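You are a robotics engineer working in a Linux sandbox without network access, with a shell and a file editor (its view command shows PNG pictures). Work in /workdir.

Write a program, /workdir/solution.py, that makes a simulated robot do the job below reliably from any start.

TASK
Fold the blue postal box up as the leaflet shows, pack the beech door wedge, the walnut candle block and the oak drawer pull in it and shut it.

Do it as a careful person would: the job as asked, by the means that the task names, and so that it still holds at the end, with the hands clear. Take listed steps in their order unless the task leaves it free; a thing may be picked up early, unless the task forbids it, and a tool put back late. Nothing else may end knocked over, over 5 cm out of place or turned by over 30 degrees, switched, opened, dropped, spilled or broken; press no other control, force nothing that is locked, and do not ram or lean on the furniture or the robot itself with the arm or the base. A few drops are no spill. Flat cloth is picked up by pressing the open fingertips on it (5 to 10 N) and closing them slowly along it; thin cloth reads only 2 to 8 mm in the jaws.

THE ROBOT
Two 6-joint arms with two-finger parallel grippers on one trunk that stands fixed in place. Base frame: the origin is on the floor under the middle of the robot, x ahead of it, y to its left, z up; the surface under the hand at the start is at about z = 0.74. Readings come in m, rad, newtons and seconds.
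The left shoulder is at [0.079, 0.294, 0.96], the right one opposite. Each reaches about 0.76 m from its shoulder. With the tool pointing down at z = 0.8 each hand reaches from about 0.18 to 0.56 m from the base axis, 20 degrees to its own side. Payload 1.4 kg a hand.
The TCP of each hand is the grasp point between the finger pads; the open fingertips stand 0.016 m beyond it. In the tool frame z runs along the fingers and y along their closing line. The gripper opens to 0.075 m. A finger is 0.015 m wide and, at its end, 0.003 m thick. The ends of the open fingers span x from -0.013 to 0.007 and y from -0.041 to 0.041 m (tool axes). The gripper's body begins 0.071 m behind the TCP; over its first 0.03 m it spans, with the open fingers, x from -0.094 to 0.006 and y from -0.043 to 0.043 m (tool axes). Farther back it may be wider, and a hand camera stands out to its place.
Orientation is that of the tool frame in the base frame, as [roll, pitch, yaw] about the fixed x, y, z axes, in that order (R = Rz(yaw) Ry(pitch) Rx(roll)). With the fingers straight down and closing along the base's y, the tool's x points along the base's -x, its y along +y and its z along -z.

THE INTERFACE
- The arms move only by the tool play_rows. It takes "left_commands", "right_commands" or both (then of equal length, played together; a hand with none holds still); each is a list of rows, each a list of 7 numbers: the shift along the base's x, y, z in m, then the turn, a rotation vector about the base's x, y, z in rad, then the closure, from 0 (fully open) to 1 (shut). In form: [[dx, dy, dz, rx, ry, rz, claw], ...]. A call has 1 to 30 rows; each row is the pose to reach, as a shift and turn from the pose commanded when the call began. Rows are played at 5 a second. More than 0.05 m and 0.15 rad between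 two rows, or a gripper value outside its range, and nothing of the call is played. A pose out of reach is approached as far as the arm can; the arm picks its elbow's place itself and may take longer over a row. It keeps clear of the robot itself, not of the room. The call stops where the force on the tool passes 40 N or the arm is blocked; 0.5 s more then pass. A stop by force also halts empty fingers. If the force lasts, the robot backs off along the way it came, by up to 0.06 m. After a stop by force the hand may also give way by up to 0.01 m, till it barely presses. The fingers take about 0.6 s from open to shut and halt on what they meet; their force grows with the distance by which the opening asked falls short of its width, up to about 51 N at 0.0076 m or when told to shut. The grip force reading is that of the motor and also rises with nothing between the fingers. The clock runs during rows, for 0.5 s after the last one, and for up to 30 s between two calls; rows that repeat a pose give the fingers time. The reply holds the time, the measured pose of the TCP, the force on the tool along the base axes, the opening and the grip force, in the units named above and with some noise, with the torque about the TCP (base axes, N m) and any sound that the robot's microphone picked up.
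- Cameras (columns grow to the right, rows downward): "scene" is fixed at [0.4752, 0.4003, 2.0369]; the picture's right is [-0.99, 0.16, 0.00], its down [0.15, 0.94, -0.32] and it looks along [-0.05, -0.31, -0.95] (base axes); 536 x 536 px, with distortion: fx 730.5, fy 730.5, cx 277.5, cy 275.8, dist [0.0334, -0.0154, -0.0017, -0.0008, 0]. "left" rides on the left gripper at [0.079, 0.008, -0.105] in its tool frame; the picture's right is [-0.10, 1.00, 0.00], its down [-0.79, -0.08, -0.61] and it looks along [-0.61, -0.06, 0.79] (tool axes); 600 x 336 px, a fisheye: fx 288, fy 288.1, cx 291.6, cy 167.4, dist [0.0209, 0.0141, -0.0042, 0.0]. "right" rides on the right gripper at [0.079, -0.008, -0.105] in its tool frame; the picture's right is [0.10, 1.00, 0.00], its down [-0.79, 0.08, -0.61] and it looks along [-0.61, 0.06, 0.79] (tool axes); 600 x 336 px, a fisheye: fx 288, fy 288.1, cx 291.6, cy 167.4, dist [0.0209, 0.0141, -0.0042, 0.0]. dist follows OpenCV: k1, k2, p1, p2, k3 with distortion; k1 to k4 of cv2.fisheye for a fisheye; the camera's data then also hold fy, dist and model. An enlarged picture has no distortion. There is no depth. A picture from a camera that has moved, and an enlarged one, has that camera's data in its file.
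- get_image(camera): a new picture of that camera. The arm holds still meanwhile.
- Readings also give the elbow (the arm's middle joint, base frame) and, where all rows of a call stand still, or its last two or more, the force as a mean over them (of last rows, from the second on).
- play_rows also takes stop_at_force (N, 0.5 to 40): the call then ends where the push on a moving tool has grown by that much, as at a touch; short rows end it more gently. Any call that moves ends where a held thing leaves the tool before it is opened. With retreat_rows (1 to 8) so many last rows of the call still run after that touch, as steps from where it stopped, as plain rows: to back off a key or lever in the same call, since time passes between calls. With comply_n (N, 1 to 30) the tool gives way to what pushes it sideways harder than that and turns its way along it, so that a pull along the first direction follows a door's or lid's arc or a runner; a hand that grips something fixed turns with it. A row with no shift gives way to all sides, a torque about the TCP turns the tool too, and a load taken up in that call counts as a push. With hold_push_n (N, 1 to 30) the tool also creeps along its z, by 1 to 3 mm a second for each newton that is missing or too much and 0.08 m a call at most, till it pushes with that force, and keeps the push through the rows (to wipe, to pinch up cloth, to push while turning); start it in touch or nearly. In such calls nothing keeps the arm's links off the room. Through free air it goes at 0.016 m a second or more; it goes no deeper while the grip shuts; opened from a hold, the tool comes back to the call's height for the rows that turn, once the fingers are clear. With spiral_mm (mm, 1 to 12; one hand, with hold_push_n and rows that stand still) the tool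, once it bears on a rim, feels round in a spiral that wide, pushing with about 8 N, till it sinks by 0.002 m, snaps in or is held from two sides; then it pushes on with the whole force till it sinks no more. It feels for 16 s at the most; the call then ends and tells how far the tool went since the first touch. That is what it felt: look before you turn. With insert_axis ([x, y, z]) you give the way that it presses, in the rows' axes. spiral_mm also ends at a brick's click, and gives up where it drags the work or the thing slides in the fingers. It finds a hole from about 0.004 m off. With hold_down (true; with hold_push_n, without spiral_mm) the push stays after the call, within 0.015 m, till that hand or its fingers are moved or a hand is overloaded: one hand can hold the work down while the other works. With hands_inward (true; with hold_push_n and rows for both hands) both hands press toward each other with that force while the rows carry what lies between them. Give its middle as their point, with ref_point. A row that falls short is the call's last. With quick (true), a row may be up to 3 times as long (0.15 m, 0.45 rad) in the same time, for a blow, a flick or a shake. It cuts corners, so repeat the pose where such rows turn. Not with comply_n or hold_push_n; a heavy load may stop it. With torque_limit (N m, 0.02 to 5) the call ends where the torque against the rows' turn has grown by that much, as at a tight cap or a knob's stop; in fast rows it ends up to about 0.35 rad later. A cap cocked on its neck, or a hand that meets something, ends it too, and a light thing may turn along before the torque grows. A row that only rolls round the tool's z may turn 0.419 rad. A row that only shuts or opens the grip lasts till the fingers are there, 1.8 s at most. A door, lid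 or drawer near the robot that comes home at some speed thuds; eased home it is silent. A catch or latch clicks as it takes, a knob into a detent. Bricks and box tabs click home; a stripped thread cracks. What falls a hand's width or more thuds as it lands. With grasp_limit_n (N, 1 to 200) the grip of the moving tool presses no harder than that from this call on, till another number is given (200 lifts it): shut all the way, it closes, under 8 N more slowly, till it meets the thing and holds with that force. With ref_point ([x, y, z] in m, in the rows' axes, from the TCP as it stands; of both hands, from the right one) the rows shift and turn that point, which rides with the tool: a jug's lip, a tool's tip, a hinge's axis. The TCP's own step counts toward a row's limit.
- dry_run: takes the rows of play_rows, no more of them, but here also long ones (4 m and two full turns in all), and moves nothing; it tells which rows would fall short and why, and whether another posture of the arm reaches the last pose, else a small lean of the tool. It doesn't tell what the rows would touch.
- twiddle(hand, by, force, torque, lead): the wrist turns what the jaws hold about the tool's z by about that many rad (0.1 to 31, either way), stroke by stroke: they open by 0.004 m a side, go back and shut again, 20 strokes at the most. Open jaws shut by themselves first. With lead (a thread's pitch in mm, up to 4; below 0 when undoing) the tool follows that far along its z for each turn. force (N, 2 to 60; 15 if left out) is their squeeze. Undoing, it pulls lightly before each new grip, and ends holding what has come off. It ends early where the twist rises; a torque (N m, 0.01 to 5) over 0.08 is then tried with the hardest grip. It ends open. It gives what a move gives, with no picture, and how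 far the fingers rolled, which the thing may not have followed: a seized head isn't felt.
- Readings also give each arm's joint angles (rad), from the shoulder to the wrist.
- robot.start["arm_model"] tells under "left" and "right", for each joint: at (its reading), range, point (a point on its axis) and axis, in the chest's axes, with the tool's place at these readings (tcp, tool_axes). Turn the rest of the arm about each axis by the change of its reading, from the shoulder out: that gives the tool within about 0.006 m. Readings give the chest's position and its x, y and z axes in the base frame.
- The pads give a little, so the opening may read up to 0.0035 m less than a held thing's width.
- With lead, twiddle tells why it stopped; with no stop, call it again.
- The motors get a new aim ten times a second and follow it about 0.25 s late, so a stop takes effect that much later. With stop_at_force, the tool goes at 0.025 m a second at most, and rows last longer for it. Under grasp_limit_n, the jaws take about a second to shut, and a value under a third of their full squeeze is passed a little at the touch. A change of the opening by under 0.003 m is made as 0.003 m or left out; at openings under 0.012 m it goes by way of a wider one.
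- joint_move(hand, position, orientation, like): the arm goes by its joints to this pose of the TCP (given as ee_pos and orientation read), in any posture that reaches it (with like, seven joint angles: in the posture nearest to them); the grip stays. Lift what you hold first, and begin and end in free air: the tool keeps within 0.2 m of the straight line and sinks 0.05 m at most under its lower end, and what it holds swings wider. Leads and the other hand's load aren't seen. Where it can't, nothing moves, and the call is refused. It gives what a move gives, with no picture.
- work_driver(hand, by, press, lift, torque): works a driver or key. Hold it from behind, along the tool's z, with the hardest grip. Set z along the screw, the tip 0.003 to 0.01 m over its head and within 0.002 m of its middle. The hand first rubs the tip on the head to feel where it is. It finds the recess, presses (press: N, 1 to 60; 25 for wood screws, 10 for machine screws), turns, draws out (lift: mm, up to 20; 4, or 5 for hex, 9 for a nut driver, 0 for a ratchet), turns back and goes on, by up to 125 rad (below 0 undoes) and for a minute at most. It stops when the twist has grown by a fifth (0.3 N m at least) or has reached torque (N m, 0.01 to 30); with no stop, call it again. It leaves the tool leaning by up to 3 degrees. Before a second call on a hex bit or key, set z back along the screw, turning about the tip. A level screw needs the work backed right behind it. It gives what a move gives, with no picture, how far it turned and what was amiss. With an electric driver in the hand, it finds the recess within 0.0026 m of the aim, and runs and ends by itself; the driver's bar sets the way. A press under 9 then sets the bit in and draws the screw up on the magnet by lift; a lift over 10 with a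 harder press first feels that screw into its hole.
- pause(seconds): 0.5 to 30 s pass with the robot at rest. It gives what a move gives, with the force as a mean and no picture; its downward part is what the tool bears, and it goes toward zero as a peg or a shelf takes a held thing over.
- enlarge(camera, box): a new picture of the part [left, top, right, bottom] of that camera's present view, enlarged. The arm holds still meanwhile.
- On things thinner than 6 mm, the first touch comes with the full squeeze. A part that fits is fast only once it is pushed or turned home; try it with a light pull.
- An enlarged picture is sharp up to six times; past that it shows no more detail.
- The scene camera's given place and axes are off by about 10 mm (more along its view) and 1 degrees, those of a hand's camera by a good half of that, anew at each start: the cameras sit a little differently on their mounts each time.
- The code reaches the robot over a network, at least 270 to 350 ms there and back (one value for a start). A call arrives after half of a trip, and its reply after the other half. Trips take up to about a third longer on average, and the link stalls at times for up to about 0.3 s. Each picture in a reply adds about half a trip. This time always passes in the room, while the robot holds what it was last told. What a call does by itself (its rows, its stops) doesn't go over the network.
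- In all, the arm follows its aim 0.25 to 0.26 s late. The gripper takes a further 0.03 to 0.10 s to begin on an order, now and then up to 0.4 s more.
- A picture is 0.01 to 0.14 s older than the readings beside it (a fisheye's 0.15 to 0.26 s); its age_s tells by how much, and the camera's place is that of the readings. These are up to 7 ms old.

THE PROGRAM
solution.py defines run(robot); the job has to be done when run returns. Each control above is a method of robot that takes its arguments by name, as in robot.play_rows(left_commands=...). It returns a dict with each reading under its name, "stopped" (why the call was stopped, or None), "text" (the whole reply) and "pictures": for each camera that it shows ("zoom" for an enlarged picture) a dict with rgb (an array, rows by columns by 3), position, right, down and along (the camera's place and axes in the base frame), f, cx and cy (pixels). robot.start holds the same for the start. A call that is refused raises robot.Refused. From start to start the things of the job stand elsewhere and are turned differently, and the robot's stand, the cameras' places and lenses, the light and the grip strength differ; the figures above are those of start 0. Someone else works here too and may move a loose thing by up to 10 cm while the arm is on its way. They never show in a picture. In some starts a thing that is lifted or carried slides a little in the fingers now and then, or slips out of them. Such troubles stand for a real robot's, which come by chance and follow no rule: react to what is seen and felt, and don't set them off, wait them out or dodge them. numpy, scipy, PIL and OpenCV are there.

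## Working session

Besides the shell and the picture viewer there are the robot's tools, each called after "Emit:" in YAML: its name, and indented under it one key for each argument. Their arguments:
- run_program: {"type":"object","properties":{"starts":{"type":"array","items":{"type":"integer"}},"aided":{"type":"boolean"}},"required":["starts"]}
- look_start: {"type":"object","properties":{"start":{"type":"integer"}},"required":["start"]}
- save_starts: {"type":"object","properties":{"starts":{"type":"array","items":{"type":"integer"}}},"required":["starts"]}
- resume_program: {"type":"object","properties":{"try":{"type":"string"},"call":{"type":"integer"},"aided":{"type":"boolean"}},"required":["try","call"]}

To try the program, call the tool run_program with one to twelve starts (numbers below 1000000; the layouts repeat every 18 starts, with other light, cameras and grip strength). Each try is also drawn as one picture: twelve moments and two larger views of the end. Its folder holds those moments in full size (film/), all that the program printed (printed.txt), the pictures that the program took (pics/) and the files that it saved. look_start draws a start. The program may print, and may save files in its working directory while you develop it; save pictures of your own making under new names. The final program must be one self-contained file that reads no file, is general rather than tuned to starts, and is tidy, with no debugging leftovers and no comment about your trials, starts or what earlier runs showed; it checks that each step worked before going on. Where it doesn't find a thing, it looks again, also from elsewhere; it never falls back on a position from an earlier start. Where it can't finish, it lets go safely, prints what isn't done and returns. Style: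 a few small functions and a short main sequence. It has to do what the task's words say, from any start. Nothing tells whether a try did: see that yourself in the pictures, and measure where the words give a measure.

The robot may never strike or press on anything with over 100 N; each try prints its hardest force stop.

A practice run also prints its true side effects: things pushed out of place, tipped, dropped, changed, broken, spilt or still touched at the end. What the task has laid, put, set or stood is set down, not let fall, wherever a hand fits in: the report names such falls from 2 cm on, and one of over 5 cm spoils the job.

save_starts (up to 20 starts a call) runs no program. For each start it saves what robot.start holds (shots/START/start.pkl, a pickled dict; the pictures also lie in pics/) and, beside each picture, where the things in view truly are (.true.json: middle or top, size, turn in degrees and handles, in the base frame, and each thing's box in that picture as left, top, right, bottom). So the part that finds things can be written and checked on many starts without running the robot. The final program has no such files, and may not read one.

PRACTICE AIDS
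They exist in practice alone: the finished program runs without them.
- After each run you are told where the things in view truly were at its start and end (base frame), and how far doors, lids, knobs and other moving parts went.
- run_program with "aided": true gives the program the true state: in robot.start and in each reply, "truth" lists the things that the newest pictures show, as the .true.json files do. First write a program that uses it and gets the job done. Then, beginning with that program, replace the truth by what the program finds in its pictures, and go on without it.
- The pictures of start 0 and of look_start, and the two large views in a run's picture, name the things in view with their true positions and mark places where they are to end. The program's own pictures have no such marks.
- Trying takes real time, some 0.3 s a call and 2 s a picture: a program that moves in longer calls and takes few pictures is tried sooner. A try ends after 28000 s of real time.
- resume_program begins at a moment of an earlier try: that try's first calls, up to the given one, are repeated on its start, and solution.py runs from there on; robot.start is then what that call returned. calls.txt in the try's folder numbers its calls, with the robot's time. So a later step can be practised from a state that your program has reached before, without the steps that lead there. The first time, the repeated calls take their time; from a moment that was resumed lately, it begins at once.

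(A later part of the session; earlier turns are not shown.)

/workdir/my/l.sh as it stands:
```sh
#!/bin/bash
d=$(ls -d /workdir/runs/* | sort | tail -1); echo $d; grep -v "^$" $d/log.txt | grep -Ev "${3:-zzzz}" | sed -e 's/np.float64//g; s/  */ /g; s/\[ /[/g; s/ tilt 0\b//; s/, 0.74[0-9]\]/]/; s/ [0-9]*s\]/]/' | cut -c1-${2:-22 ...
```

Emit:
resume_program:
  try: "036_start6"
  call: 211
  aided: true

```text
start 6: the program ran to its end; ended at 562 s after 12 calls; force stops 0; side effects: post box back is still touched; picture: runs/037_start6/film.png
truly, at the start (base frame, m): blue postal box middle [0.357, -0.019, 0.741], turned 153.0 degrees; beech door wedge middle [0.608, 0.043, 0.754], turned 100.0 degrees; blue postal box inside top [0.356, -0.02, 0.743], turned 153.0 degrees; walnut candle block middle [0.675, -0.045, 0.754], turned 155.0 degrees; oak drawer pull middle [0.562, 0.226, 0.754], turned 47.0 degrees; blue postal box right front ear middle [0.305, 0.128, 0.741], turned to -0.0 degrees (shut 90.0, open 0.0); blue postal box front wall middle [0.405, 0.077, 0.741], turned to -0.0 degrees (shut 90.0, open 0.0); blue postal box wall top middle [0.418, 0.103, 0.741], turned to -0.0 degrees (shut 90.0, open 0.0); blue postal box right side middle [0.256, 0.032, 0.741], turned to 0.0 degrees (shut 90.0, open 0.0); blue postal box inner wall middle [0.431, 0.128, 0.741], turned to -0.0 degrees (shut 90.0, open 0.0); blue postal box back wall middle [0.308, -0.115, 0.741], turned to -0.0 degrees (shut 90.0, open 0.0); blue postal box lid middle [0.262, -0.206, 0.741], turned to 0.0 degrees (shut 90.0, open 0.0); blue postal box left back ear middle [0.409, -0.165, 0.741], turned to 0.0 degrees (shut 90.0, open 0.0); blue postal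 box left lid wing middle [0.352, -0.254, 0.741], turned to 0.0 degrees (shut 90.0, open 0.0); blue postal box right back ear middle [0.209, -0.064, 0.741], turned to 0.0 degrees (shut 90.0, open 0.0); blue postal box right lid wing middle [0.17, -0.163, 0.741], turned to 0.0 degrees (shut 90.0, open 0.0)
truly, at the end (base frame, m): blue postal box middle [0.346, 0.003, 0.741], turned 158.0 degrees; beech door wedge middle [0.608, 0.043, 0.754], turned 100.0 degrees; blue postal box inside top [0.345, 0.002, 0.743], turned 158.0 degrees; walnut candle block middle [0.675, -0.045, 0.754], turned 155.0 degrees; oak drawer pull middle [0.562, 0.226, 0.754], turned 47.0 degrees; blue postal box wall top middle [0.375, 0.076, 0.794], turned to 73.1 degrees (shut 90.0, open 0.0); blue postal box back wall middle [0.306, -0.096, 0.741], turned to 0.0 degrees (shut 90.0, open 0.0); blue postal box inner wall middle [0.374, 0.073, 0.769], turned to 105.8 degrees (shut 90.0, open 0.0); blue postal box front wall middle [0.376, 0.079, 0.767], turned to 89.7 degrees (shut 90.0, open 0.0); blue postal box right front ear middle [0.321, 0.098, 0.768], turned to 89.6 degrees (shut 90.0, open 0.0); blue postal box right back ear middle [0.261, -0.05, 0.768], turned to 84.6 degrees (shut 90.0, open 0.0); blue postal box left back ear middle [0.372, -0.089, 0.768], turned to 93.6 degrees (shut 90.0, open 0.0); blue postal box lid middle [0.268, -0.191, 0.742], turned to 0.0 degrees (shut 90.0, open 0.0); blue postal box right side middle [0.265, 0.036, 0.767], turned to 88.5 degrees (shut 90.0, open 0.0); blue postal box left side middle [0.427, -0.029, 0.767], turned to 88.5 degrees (shut 90.0, open 0.0); blue postal box right lid wing middle [0.172, -0.156, 0.742], turned to 0.2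 degrees (shut 90.0, open 0.0)
truly, parts that move: blue postal box right front ear turns from 90 (shut) to 0 (open) degrees: -0 at the start, -0 to 113.5 on the way, 89.6 at the end; blue postal box front wall turns from 90 (shut) to 0 (open) degrees: -0 at the start, -0 to 93.2 on the way, 89.7 at the end; blue postal box wall top turns from 90 (shut) to 0 (open) degrees: -0 at the start, -0.9 to 89.3 on the way, 73.1 at the end; blue postal box right side turns from 90 (shut) to 0 (open) degrees: 0 at the start, 0 to 89.2 on the way, 88.5 at the end; blue postal box inner wall turns from 90 (shut) to 0 (open) degrees: -0 at the start, -0.9 to 109 on the way, 105.8 at the end; blue postal box back wall turns from 90 (shut) to 0 (open) degrees: -0 at the start, -1.1 to 4.5 on the way, 0 at the end; blue postal box lid turns from 90 (shut) to 0 (open) degrees: 0 at the start, -0.2 to 1.5 on the way, 0 at the end; blue postal box left back ear turns from 90 (shut) to 0 (open) degrees: 0 at the start, 0 to 162.8 on the way, 93.6 at the end
```

```bash
cd /workdir && my/l.sh 100 330 "route|angle|aim off|STOPPED"; cat my/z.py
```

```text
/workdir/runs/037_start6
[0] front=90 rim=71 inner=109 side+=88 backE+=85 frontE+=90 side-=88 backE-=94 frontE-=90 box=(346, 3, 158.0, 0)
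[0] [('name', 'blue postal box inner wall'), ('centre', [0.374, 0.073, 0.77]), ('handles', [[0.374, 0.073, 0.752]]), ('moves', 'turns'), ('axis', [0.93, -0.37, 0.0]), ('pivot', [0.374, 0.073, 0.795]), ('now', 109.0), ('shut_open', [90.0, 0.0])]
[2] down [0.3706, 0.07, 0.7775] [2.9, -4.7, 0.1] 0.008 58.200 front=90 rim=71 inner=109 side+=88 backE+=85 frontE+=90 side
[3] down [0.3705, 0.07, 0.7765] [2.9, -4.5, 6.2] 0.008 57.500 front=90 rim=71 inner=109 side+=88 backE+=85 frontE+=90 side
[4] down [0.3705, 0.0701, 0.7757] [1.1, -2.5, 13.5] 0.008 58.300 front=90 rim=71 inner=109 side+=88 backE+=85 frontE+=90 side
[5] loose [0.3713, 0.0695, 0.763] [-0.3, -0.8, 6.1] 0.009 26.700 front=90 rim=72 inner=108 side+=88 backE+=85 frontE+=90 side
[6] loose [0.3743, 0.0672, 0.7637] [0.8, -0.5, 1.6] 0.012 0.100 front=90 rim=72 inner=106 side+=88 backE+=85 frontE+=90 side
[7] tight [0.3744, 0.0681, 0.7635] [0.2, -1.1, 4.8] 0.008 58.300 front=90 rim=73 inner=107 side+=88 backE+=85 frontE+=90 side
[8] down [0.3747, 0.0679, 0.7627] [-1.8, 0.4, 10.2] 0.008 57.900 front=90 rim=73 inner=107 side+=88 backE+=85 frontE+=90 side
[10] up [0.3721, 0.0742, 0.7647] [2.7, -1.9, -3.7] 0.025 0.000 front=90 rim=73 inner=106 side+=88 backE+=85 frontE+=90 side
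[11] up [0.3686, 0.0766, 0.8029] [-0.1, 1.2, -2.9] 0.025 0.100 front=90 rim=73 inner=106 side+=88 backE+=85 frontE+=90 side
import cv2,glob,sys,numpy as np
d=sys.argv[1] if len(sys.argv)>1 and sys.argv[1]!='-' else sorted(glob.glob('runs/*'))[-1]
pat=sys.argv[2] if len(sys.argv)>2 else 'zoom'
f=sorted(glob.glob(f'{d}/pics/*{pat}*.png')); f=[x for x in f if '/000_' not in x]
if len(sys.argv)>3: f=eval('f['+sys.argv[3]+']')
W=int(sys.argv[4]) if len(sys.argv)>4 else 400
ims=[cv2.imread(x) for x in f]; ims=[cv2.putText(cv2.resize(i,(W,int(W*i.shape[0]/i.shape[1])),interpolation=cv2.INTER_AREA),x.split('/')[-1][:-4],(4,16),0,.5,(0,255,255)) for i,x in zip(ims,f)]
h=max(i.shape[0] for i in ims); ims=[np.pad(i,((0,h-i.shape[0]),(0,0),(0,0))) for i in ims]
n=min(len(ims),max(1,1600//W)); ims+=[0*ims[0]]*(-len(ims)%n)
cv2.imwrite('my/a.png',np.vstack([np.hstack(ims[i:i+n]) for i in range(0,len(ims),n)]))
```

```bash
cd /workdir && ls && ls src my runs | head -150 && wc -l src/*.py
```

```text
b.sh
build.sh
my
pics
runs
shots
solution.py
src
start0
my:
O6.pkl
a.png
an1.py
an10.py
an2.py
an3.py
an4.py
an5.py
an6.py
an7.py
an8.py
an9.py
b.png
blank.png
blank.py
cam.py
e10.py
e11.py
e12.py
e13.py
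e14.py
e15.py
e16.py
e2.py
e3.py
e4.py
e5.py
e6.py
e7.py
e8.py
e9.py
ex1.py
exp1.py
fit.py
kin.py
l.sh
m1.py
mock.py
mont0.png
mont1.png
off.py
t1.py
tab.py
tmp.py
top.py
top0.png
top1.png
x.py
z.py

runs:
002_start4
003_start3
004_start3
005_start12
005_start6
006_start6
007_start6
008_start6
009_start6
010_start6
011_start6
012_start6
013_start6
014_start6
015_start6
016_start6
017_start6
018_start6
019_start6
020_start22
020_start5
021_start6
022_start6
023_start6
024_start6
025_start6
026_start6
027_start6
028_start6
029_start6
030_start6
031_start6
032_start6
033_start6
034_start6
035_start6
036_start6
037_start6

src:
a_base.py
b_arm.py
c_cam.py
d_box.py
dev.py
e_see.py
f_move.py
g_shape.py
h_plan.py
i_ops.py
j_job.py
   91 src/a_base.py
  157 src/b_arm.py
   34 src/c_cam.py
  101 src/d_box.py
   93 src/dev.py
   80 src/e_see.py
  129 src/f_move.py
   55 src/g_shape.py
  153 src/h_plan.py
  282 src/i_ops.py
   86 src/j_job.py
 1261 total
```

```bash
cd /workdir && cat src/a_base.py src/b_arm.py src/c_cam.py src/d_box.py
```

```text
from collections import namedtuple

import cv2
import numpy as np
from scipy.ndimage import map_coordinates
from scipy.optimize import least_squares
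from scipy.spatial.transform import Rotation

TABLE = 0.74
CARD = 0.003
TIP = 0.018                      # where the fingertips touch, beyond the TCP
JAW = 0.075
X, Y, Z = np.eye(3)
rad = np.radians


class Failed(Exception):
    """A step of the job can't be done."""


# ---------------------------------------------------------------- poses

def turn(vector):
    return Rotation.from_rotvec(vector).as_matrix()


def turn_of(R):
    return Rotation.from_matrix(R).as_rotvec()


def about(axis, angle):
    """Rotations about the x, y or z axis (0, 1, 2) by an array of angles."""
    i, j = (axis + 1) % 3, (axis + 2) % 3
    R = np.zeros(np.shape(angle) + (3, 3))
    R[..., axis, axis] = 1
    R[..., i, i] = R[..., j, j] = np.cos(angle)
    R[..., j, i] = np.sin(angle)
    R[..., i, j] = -R[..., j, i]
    return R


def pose(R=np.eye(3), p=np.zeros(3)):
    R, p = np.asarray(R, float), np.asarray(p, float)
    T = np.zeros(np.broadcast_shapes(R.shape[:-2], p.shape[:-1]) + (4, 4))
    T[..., :3, :3], T[..., :3, 3], T[..., 3, 3] = R, p, 1
    return T


def small_pose(x):
    return pose(turn(x[3:6]), x[:3])


def flat_pose(x, y, yaw):
    return pose(about(2, yaw), np.stack([x, y, TABLE + 0 * x], -1))


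def raised(T, height):
    return pose(p=height * Z) @ T


def apply(T, points):
    return np.asarray(points) @ np.swapaxes(T[..., :3, :3], -1, -2) + (T[..., None, :3, 3] if T.ndim > 2 else T[:3, 3])


def unit(v):
    return v / np.linalg.norm(v, axis=-1, keepdims=True)


def heading(angle):
    return np.stack([np.cos(angle), np.sin(angle), 0 * angle], -1)


def azimuth(v):
    return np.arctan2(v[..., 1], v[..., 0])


def wrap(angle):
    return (angle + np.pi) % (2 * np.pi) - np.pi


def upright(yaw):
    """Fingers down, with the camera's side of the hand toward the heading yaw."""
    return about(2, yaw) @ np.diag([1.0, -1.0, -1.0])


def leaning(yaw, toward, lean):
    """As upright, with the hand's top leant toward a heading."""
    return about(2, toward) @ about(1, lean) @ upright(yaw - toward)


inv = np.linalg.inv


# ---------------------------------------------------------------- arms

JOINTS = [0, 1, 3, 4, 5, 6]
# Spread of an arm's unknowns: joint zeros, foot pose, camera pose, play and sag.
ARM_SPREAD = np.array([[.02, .03, .03, .04, .04, .04], [.007] * 3 + [.012] * 3,
                       [.005, .005, .01] + [.008] * 3, [.002] * 6, [1e-6, .01, .01, .01, .01, 1e-6]])
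PLAY = -0.002
# In rad: each joint's friction, its growth with the load (N m), and the sag with that load.
FRICTION = np.array([[8.2, 8, 6, 11.5, 12, 12.7], [0, 2.1, 2.3, 4, 13, 0], [0, -0.4, -0.6, 0, 0, 0]]) / 1e3
STIFFNESS = np.array([80.0, 80, 80, 10, 10, 10])    # of the joints, N m / rad


class Arm:
    """One arm: its kinematics, their measured errors, and the friction of its joints."""

    def __init__(self, start, side):
        model = start["arm_model"][side]
        point, axes = np.array(model["point"])[JOINTS], np.array(model["tool_axes"])
        self.side, self.sign = side, np.sign(model["axis"][0][2])
        self.range = np.array(model["range"])[JOINTS]
        self.q = np.array(model["at"])[JOINTS]
        self.foot = np.r_[point[0, :2], point[1, 2]] + start["chest position"]
        wrist = point[5] + axes[2] * (axes[2] @ (point[4] - point[5]))
        self.links = np.linalg.norm([np.r_[(point[1] - point[0])[:2], 0], point[2] - point[1],
                                     point[3] - point[2], wrist - point[3]], axis=1)
        self.crook = self.q[1] + self.q[2] - np.arccos(unit(point[3] - point[2])[2])
        self.reach = axes @ (model["tcp"] - wrist) + TIP * Z
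        seen = camera_pose(start["pictures"][side])
        self.mount = inv(self.read(self.q)) @ seen
        self.error = np.zeros((5, 6))
        self.aim, self.goal = self.q.copy(), self.q.copy()
        self.way = np.zeros(6)
        self.claw, self.width, self.force, self.push = 0.0, JAW, np.zeros(3), np.zeros(3)

    def skeleton(self, q):
        """Shoulder, elbow, forearm's end and wrist, and the tool's axes, for joint angles q."""
        swing = about(2, self.sign * q[..., 0])
        pitch = np.cumsum(q[..., 1:4], -1)
        angles = np.concatenate([np.full_like(q[..., :1], np.pi / 2), pitch - [0, self.crook, 0]], -1)
        bones = np.stack([np.sin(angles), 0 * angles, np.cos(angles)], -1) * self.links[:, None]
        R = (swing @ about(1, pitch[..., 2]) @ about(0, self.sign * (q[..., 4] - np.pi / 2))
             @ about(2, self.sign * q[..., 5]))
        return np.cumsum(bones, -2) @ np.swapaxes(swing, -1, -2) + self.foot, R

    def read(self, q):
        """The fingertips' pose as the motors have it."""
        points, R = self.skeleton(q)
        return pose(R, points[..., 3, :] + R @ self.reach)

    def bend(self, q, way, error):
        """How far the joints truly stand from their readings."""
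        pitch = np.cumsum(q[..., 1:4], -1) - [0, self.crook, 0]
        lever = np.sin(pitch)
        load = np.stack([0 * q[..., 0], lever[..., 0] + lever[..., 1], lever[..., 1], lever[..., 2],
                         (q[..., 4] - np.pi / 2) * np.cos(pitch[..., 2]), 0 * q[..., 0]], -1)
        return error[0] + (error[3] + PLAY) * way + error[4] * load

    def footing(self, error):
        return pose(p=self.foot) @ small_pose(error[1]) @ pose(p=-self.foot)

    def tip(self, q=None, way=None, error=None):
        """The fingertips' true pose."""
        q, way = (self.q, self.way) if q is None else (q, 0 if way is None else way)
        error = self.error if error is None else error
        return self.footing(error) @ self.read(q + self.bend(q, way, error))

    def camera(self):
        return self.tip() @ self.mount @ small_pose(self.error[2])

    def solve(self, T):
        """Joint readings for true fingertip poses, and how far inside their ranges they stay."""
        T = inv(self.footing(self.error)) @ T
        wrist = T[..., :3, 3] - T[..., :3, :3] @ self.reach - self.foot
        swing = azimuth(wrist)
        M = about(2, -swing) @ T[..., :3, :3]
        pitch = np.arctan2(M[..., 0, 2], M[..., 2, 2]) % (2 * np.pi)
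        out, upper, fore, last = self.links
        r = np.hypot(wrist[..., 0], wrist[..., 1]) - out - last * np.sin(pitch)
        h = wrist[..., 2] - last * np.cos(pitch)
        cosine = (r * r + h * h - upper ** 2 - fore ** 2) / (2 * upper * fore)
        elbow = np.arccos(np.clip(cosine, -1, 1))
        shoulder = np.arctan2(r, h) - np.arctan2(fore * np.sin(elbow), upper + fore * np.cos(elbow))
        q = np.stack([self.sign * swing, shoulder, elbow + self.crook, pitch - shoulder - elbow - self.crook,
                      np.pi / 2 - self.sign * np.arcsin(np.clip(M[..., 1, 2], -1, 1)),
                      self.sign * np.arctan2(M[..., 1, 0], M[..., 1, 1])], -1)
        q = q - self.bend(q - self.error[0], 0, self.error)
        return q, self.margin(q) - 5 * np.maximum(cosine - 1, 0)

    def margin(self, q):
        """How far joint angles stay inside their ranges, and from a stretched elbow."""
        inside = np.minimum(q - self.range[:, 0], self.range[:, 1] - q).min(-1)
        return np.minimum(inside, q[..., 2] - self.crook - 0.3)

    def levers(self, q):
        """How the fingertips move with each joint."""
        nudged = self.read(q[..., None, :] + 1e-5 * np.eye(6))
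        return (nudged[..., :3, 3] - self.read(q)[..., None, :3, 3]) / 1e-5

    def strain(self, q, push):
        """How far the aims must lie beyond the joints for the fingertips to push with a force."""
        return (self.levers(q) * np.asarray(push)[..., None, :]).sum(-1) / STIFFNESS

    def lag(self, q, way):
        """How far the joints stay behind their aims: their friction grows with the weight they bear."""
        points, R = self.skeleton(q)
        out = heading(self.sign * q[0])
        shoulder, elbow, fore, wrist = points @ out
        hand = wrist + 0.07 * R[:, 2] @ out
        forearm = 9.8 * (hand - elbow) + 7.8 * (fore - elbow)
        load = np.array([0, forearm + 29.4 * (elbow - shoulder), forearm, 9.8 * (hand - fore),
                         0.7 * R[:, 2] @ np.cross(Z, out), 0])
        return way * (FRICTION[0] + FRICTION[1] * np.abs(load)) + FRICTION[2] * load

    def aims(self, path):
        """Motor aims that make the joints follow a path in spite of their friction."""
        at, aims = self.goal, []
        for q in path:
            moved = np.abs(q - at) > 0.0015
            self.way = np.where(moved, np.sign(q - at), self.way)
            at = np.where(moved, q, at)
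            aims.append(q + self.lag(q, self.way) - (self.error[3] + PLAY) * self.way)
        return np.array(aims)

    def nudged(self, q):
        """Aims for a small correction of an arm that stands free."""
        short = q - (self.error[3] + PLAY) * self.way - self.q
        way = np.where(np.abs(short) > 0.0025, np.sign(short), 0)
        back = self.q + 0.5 * short + 0.9 * self.lag(q, way)
        aim = np.where(way == 0, self.aim, np.where(way == self.way, self.aim + 0.9 * short, back))
        self.way = np.where(way == 0, self.way, way)
        return aim

    def rows(self, aims, claws):
        tcp = self.read(np.vstack([self.aim, aims])) @ pose(p=-TIP * Z)
        turns = turn_of(tcp[1:, :3, :3] @ tcp[0, :3, :3].T)
        return np.c_[tcp[1:, :3, 3] - tcp[0, :3, 3], turns, claws].tolist()

    def rest(self):
        """After a stop the motors aim at where the joints are."""
        self.aim, self.goal, self.push = self.q.copy(), self.q.copy(), np.zeros(3)

    def recall_aim(self):
        """In free air the joints tell what the motors aim at; true if that isn't what was meant."""
        aim = self.q + self.lag(self.q, self.way)
        off = np.linalg.norm((self.read(aim) - self.read(self.aim))[:3] @ [[0, 0], [0, 0], [0, -0.1], [1, 1]], axis=0).max()
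        log("   aim off", self.side, off * 1e3)
        if off > 0.006:
            self.aim = aim
        return off > 0.006

    def take(self, reply):
        if self.side + "_joint angles" in reply:
            self.q = np.array(reply[self.side + "_joint angles"])[JOINTS]
            self.width = reply[self.side + "_grip_width"]
            self.force = np.array(reply[self.side + "_force"])


# ---------------------------------------------------------------- cameras

def camera_pose(picture):
    axes = np.array([picture["right"], picture["down"], picture["along"]]).T
    return pose(Rotation.from_matrix(axes).as_matrix(), picture["position"])


def project(picture, T, points):
    """Pixels of points for the picture's camera standing at T."""
    p = (points - T[:3, 3]) @ T[:3, :3]
    k, model = picture.get("dist"), picture.get("model")
    x, y = p[..., 0] / np.maximum(p[..., 2], 1e-3), p[..., 1] / np.maximum(p[..., 2], 1e-3)
    if model == "fisheye":
        r = np.hypot(p[..., 0], p[..., 1]) + 1e-12
        t = np.minimum(np.arctan2(r, p[..., 2]), 1.6)
        s = t * np.polyval([k[3], k[2], k[1], k[0], 1], t * t) / r
        x, y = p[..., 0] * s, p[..., 1] * s
    elif k is not None:
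        r2 = np.minimum(x * x + y * y, 1.0)
        s = np.polyval([k[4], k[1], k[0], 1], r2)
        x, y = (x * s + 2 * k[2] * x * y + k[3] * (r2 + 2 * x * x),
                y * s + k[2] * (r2 + 2 * y * y) + 2 * k[3] * x * y)
    return np.stack([picture["f"] * x + picture["cx"], picture.get("fy", picture["f"]) * y + picture["cy"]], -1)


def blueness(rgb):
    rgb = rgb.astype(np.float32)
    return (rgb[..., 2] - rgb[..., 0]) / (rgb[..., 2] + rgb[..., 0] + 30)


def sample(image, pixels):
    return map_coordinates(image, [pixels[..., 1], pixels[..., 0]], order=1, cval=np.nan)


# ---------------------------------------------------------------- the box

def mirrored(half):
    return half + [(-u, v) for u, v in half[::-1]]


def box_panels():
    """Name: (parent, a point of the crease, outward direction, outline), flat, from the floor's middle.

    u runs across the blank and v toward the lid; the figures are in mm."""
    panels = {
        "floor": (None, (0, 0), (0, 1), mirrored([(86.5, -81.5), (86.5, 81.5)])),
        "front": ("floor", (0, -81.5), (0, -1), mirrored([(88, -132.3), (88, -81.5)])),
        "rim": ("front", (0, -132.3), (0, -1), mirrored([(84, -139.2), (84, -132.3)])),
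        "inner": ("rim", (0, -139.2), (0, -1), mirrored([(80.9, -188.3), (83.7, -139.2)])),
        "back": ("floor", (0, 81.5), (0, 1), mirrored([(86.4, 81.5), (86.4, 132.5)])),
        "lid": ("back", (0, 132.5), (0, 1), mirrored([(82.5, 132.5), (82.5, 285.3)])),
        "flap": ("lid", (0, 285.3), (0, 1), mirrored([(77, 285.3), (65.5, 327.5)]))}
    ear = [(89.8, 78.5), (135.6, 78.5), (135.6, 118), (125.9, 137.3), (89.8, 137.3)]
    wing = [(82, 138.4), (89.5, 139.7), (98.5, 145.6), (106.5, 154), (116, 168.6), (124.6, 185.6),
            (124.6, 261.7), (82, 278)]
    for s, tag in ((1, "+"), (-1, "-")):
        wall = [(86.5, -78.5), (137.4, -78.5), (137.4, 78.5), (86.5, 78.5)]
        panels["side" + tag] = ("floor", (86.5 * s, 0), (s, 0), [(u * s, v) for u, v in wall][::s])
        panels["wing" + tag] = ("lid", (82 * s, 0), (s, 0), [(u * s, v) for u, v in wing][::s])
        for e, end in ((1, "back ear"), (-1, "front ear")):
            panels[end + tag] = ("side" + tag, (0, 78.5 * e), (0, e), [(u * s, v * e) for u, v in ear][::s * e])
    return {name: (parent, np.r_[np.array(at) / 1e3, CARD / 2], np.r_[out, 0.0], np.array(outline) / 1e3)
            for name, (parent, at, out, outline) in panels.items()}


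PANELS = box_panels()


class Box:
    """Where the box stands and how far each crease is folded."""

    def __init__(self, T, angles=None):
        self.T, self.angles = T, dict.fromkeys(PANELS, 0.0) | (angles or {})

    def frame(self, name):
        """Takes points of the flat blank's panel to where they are now."""
        parent, at, out, _ = PANELS[name]
        if parent is None:
            return self.T
        R = turn(np.cross(out, Z) * self.angles[name])
        return self.frame(parent) @ pose(R, at - R @ at)

    def folded(self, angles):
        return Box(self.T, self.angles | angles)

    def crease(self, name):
        """The frame of a panel's crease in that of the box: x leads on into the unfolded panel, z to the inside."""
        parent, at, out, _ = PANELS[name]
        return inv(self.T) @ self.frame(parent) @ pose(np.c_[out, np.cross(Z, out), Z], at)

    def corners(self, names=PANELS):
        """Of these panels, in the box's frame."""
        local = Box(np.eye(4), self.angles)
        return np.vstack([apply(local.frame(n), np.c_[PANELS[n][3], 0 * PANELS[n][3][:, 0]]) for n in names])

    def blocks(self, names=PANELS):
        """Blocks round those of these panels that don't lie on the table."""
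        blocks = [(self.frame(n), np.r_[PANELS[n][3].min(0), 0], np.r_[PANELS[n][3].max(0), CARD]) for n in names]
        return [(T, low, high) for T, low, high in blocks if T[2, 2] < 0.99 or T[2, 3] > TABLE + 0.01]


def depth(name):
    """How far a panel reaches from its crease."""
    _, at, out, outline = PANELS[name]
    return ((outline - at[:2]) @ out[:2]).max()


def family(name):
    """A panel and all that hang on it."""
    return [name] + [n for child, panel in PANELS.items() if panel[0] == name for n in family(child)]


def rim_points(step=0.004):
    """Points on the flat blank's outer edge and the outward direction at each."""
    points, normals = [], []
    for *_, outline in PANELS.values():
        for a, b in zip(outline, np.roll(outline, -1, 0)):
            n = int((np.linalg.norm(b - a) - 0.004) / step)
            along = unit(b - a)
            out = np.array([along[1], -along[0]])
            for p in (a + b) / 2 + np.outer(np.arange(n) - (n - 1) / 2, along * step):
                tab = p[1] < -0.188 and 0.028 < abs(p[0]) < 0.067
                if not tab and not on_blank(p + 0.006 * out):
                    points.append(np.r_[p, CARD])
                    normals.append(np.r_[out, 0])
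    return np.array(points), np.array(normals)


def on_blank(p):
    return any(cv2.pointPolygonTest(np.float32(panel[3]), tuple(p), False) >= 0 for panel in PANELS.values())


RIM, RIM_OUT = rim_points()
```

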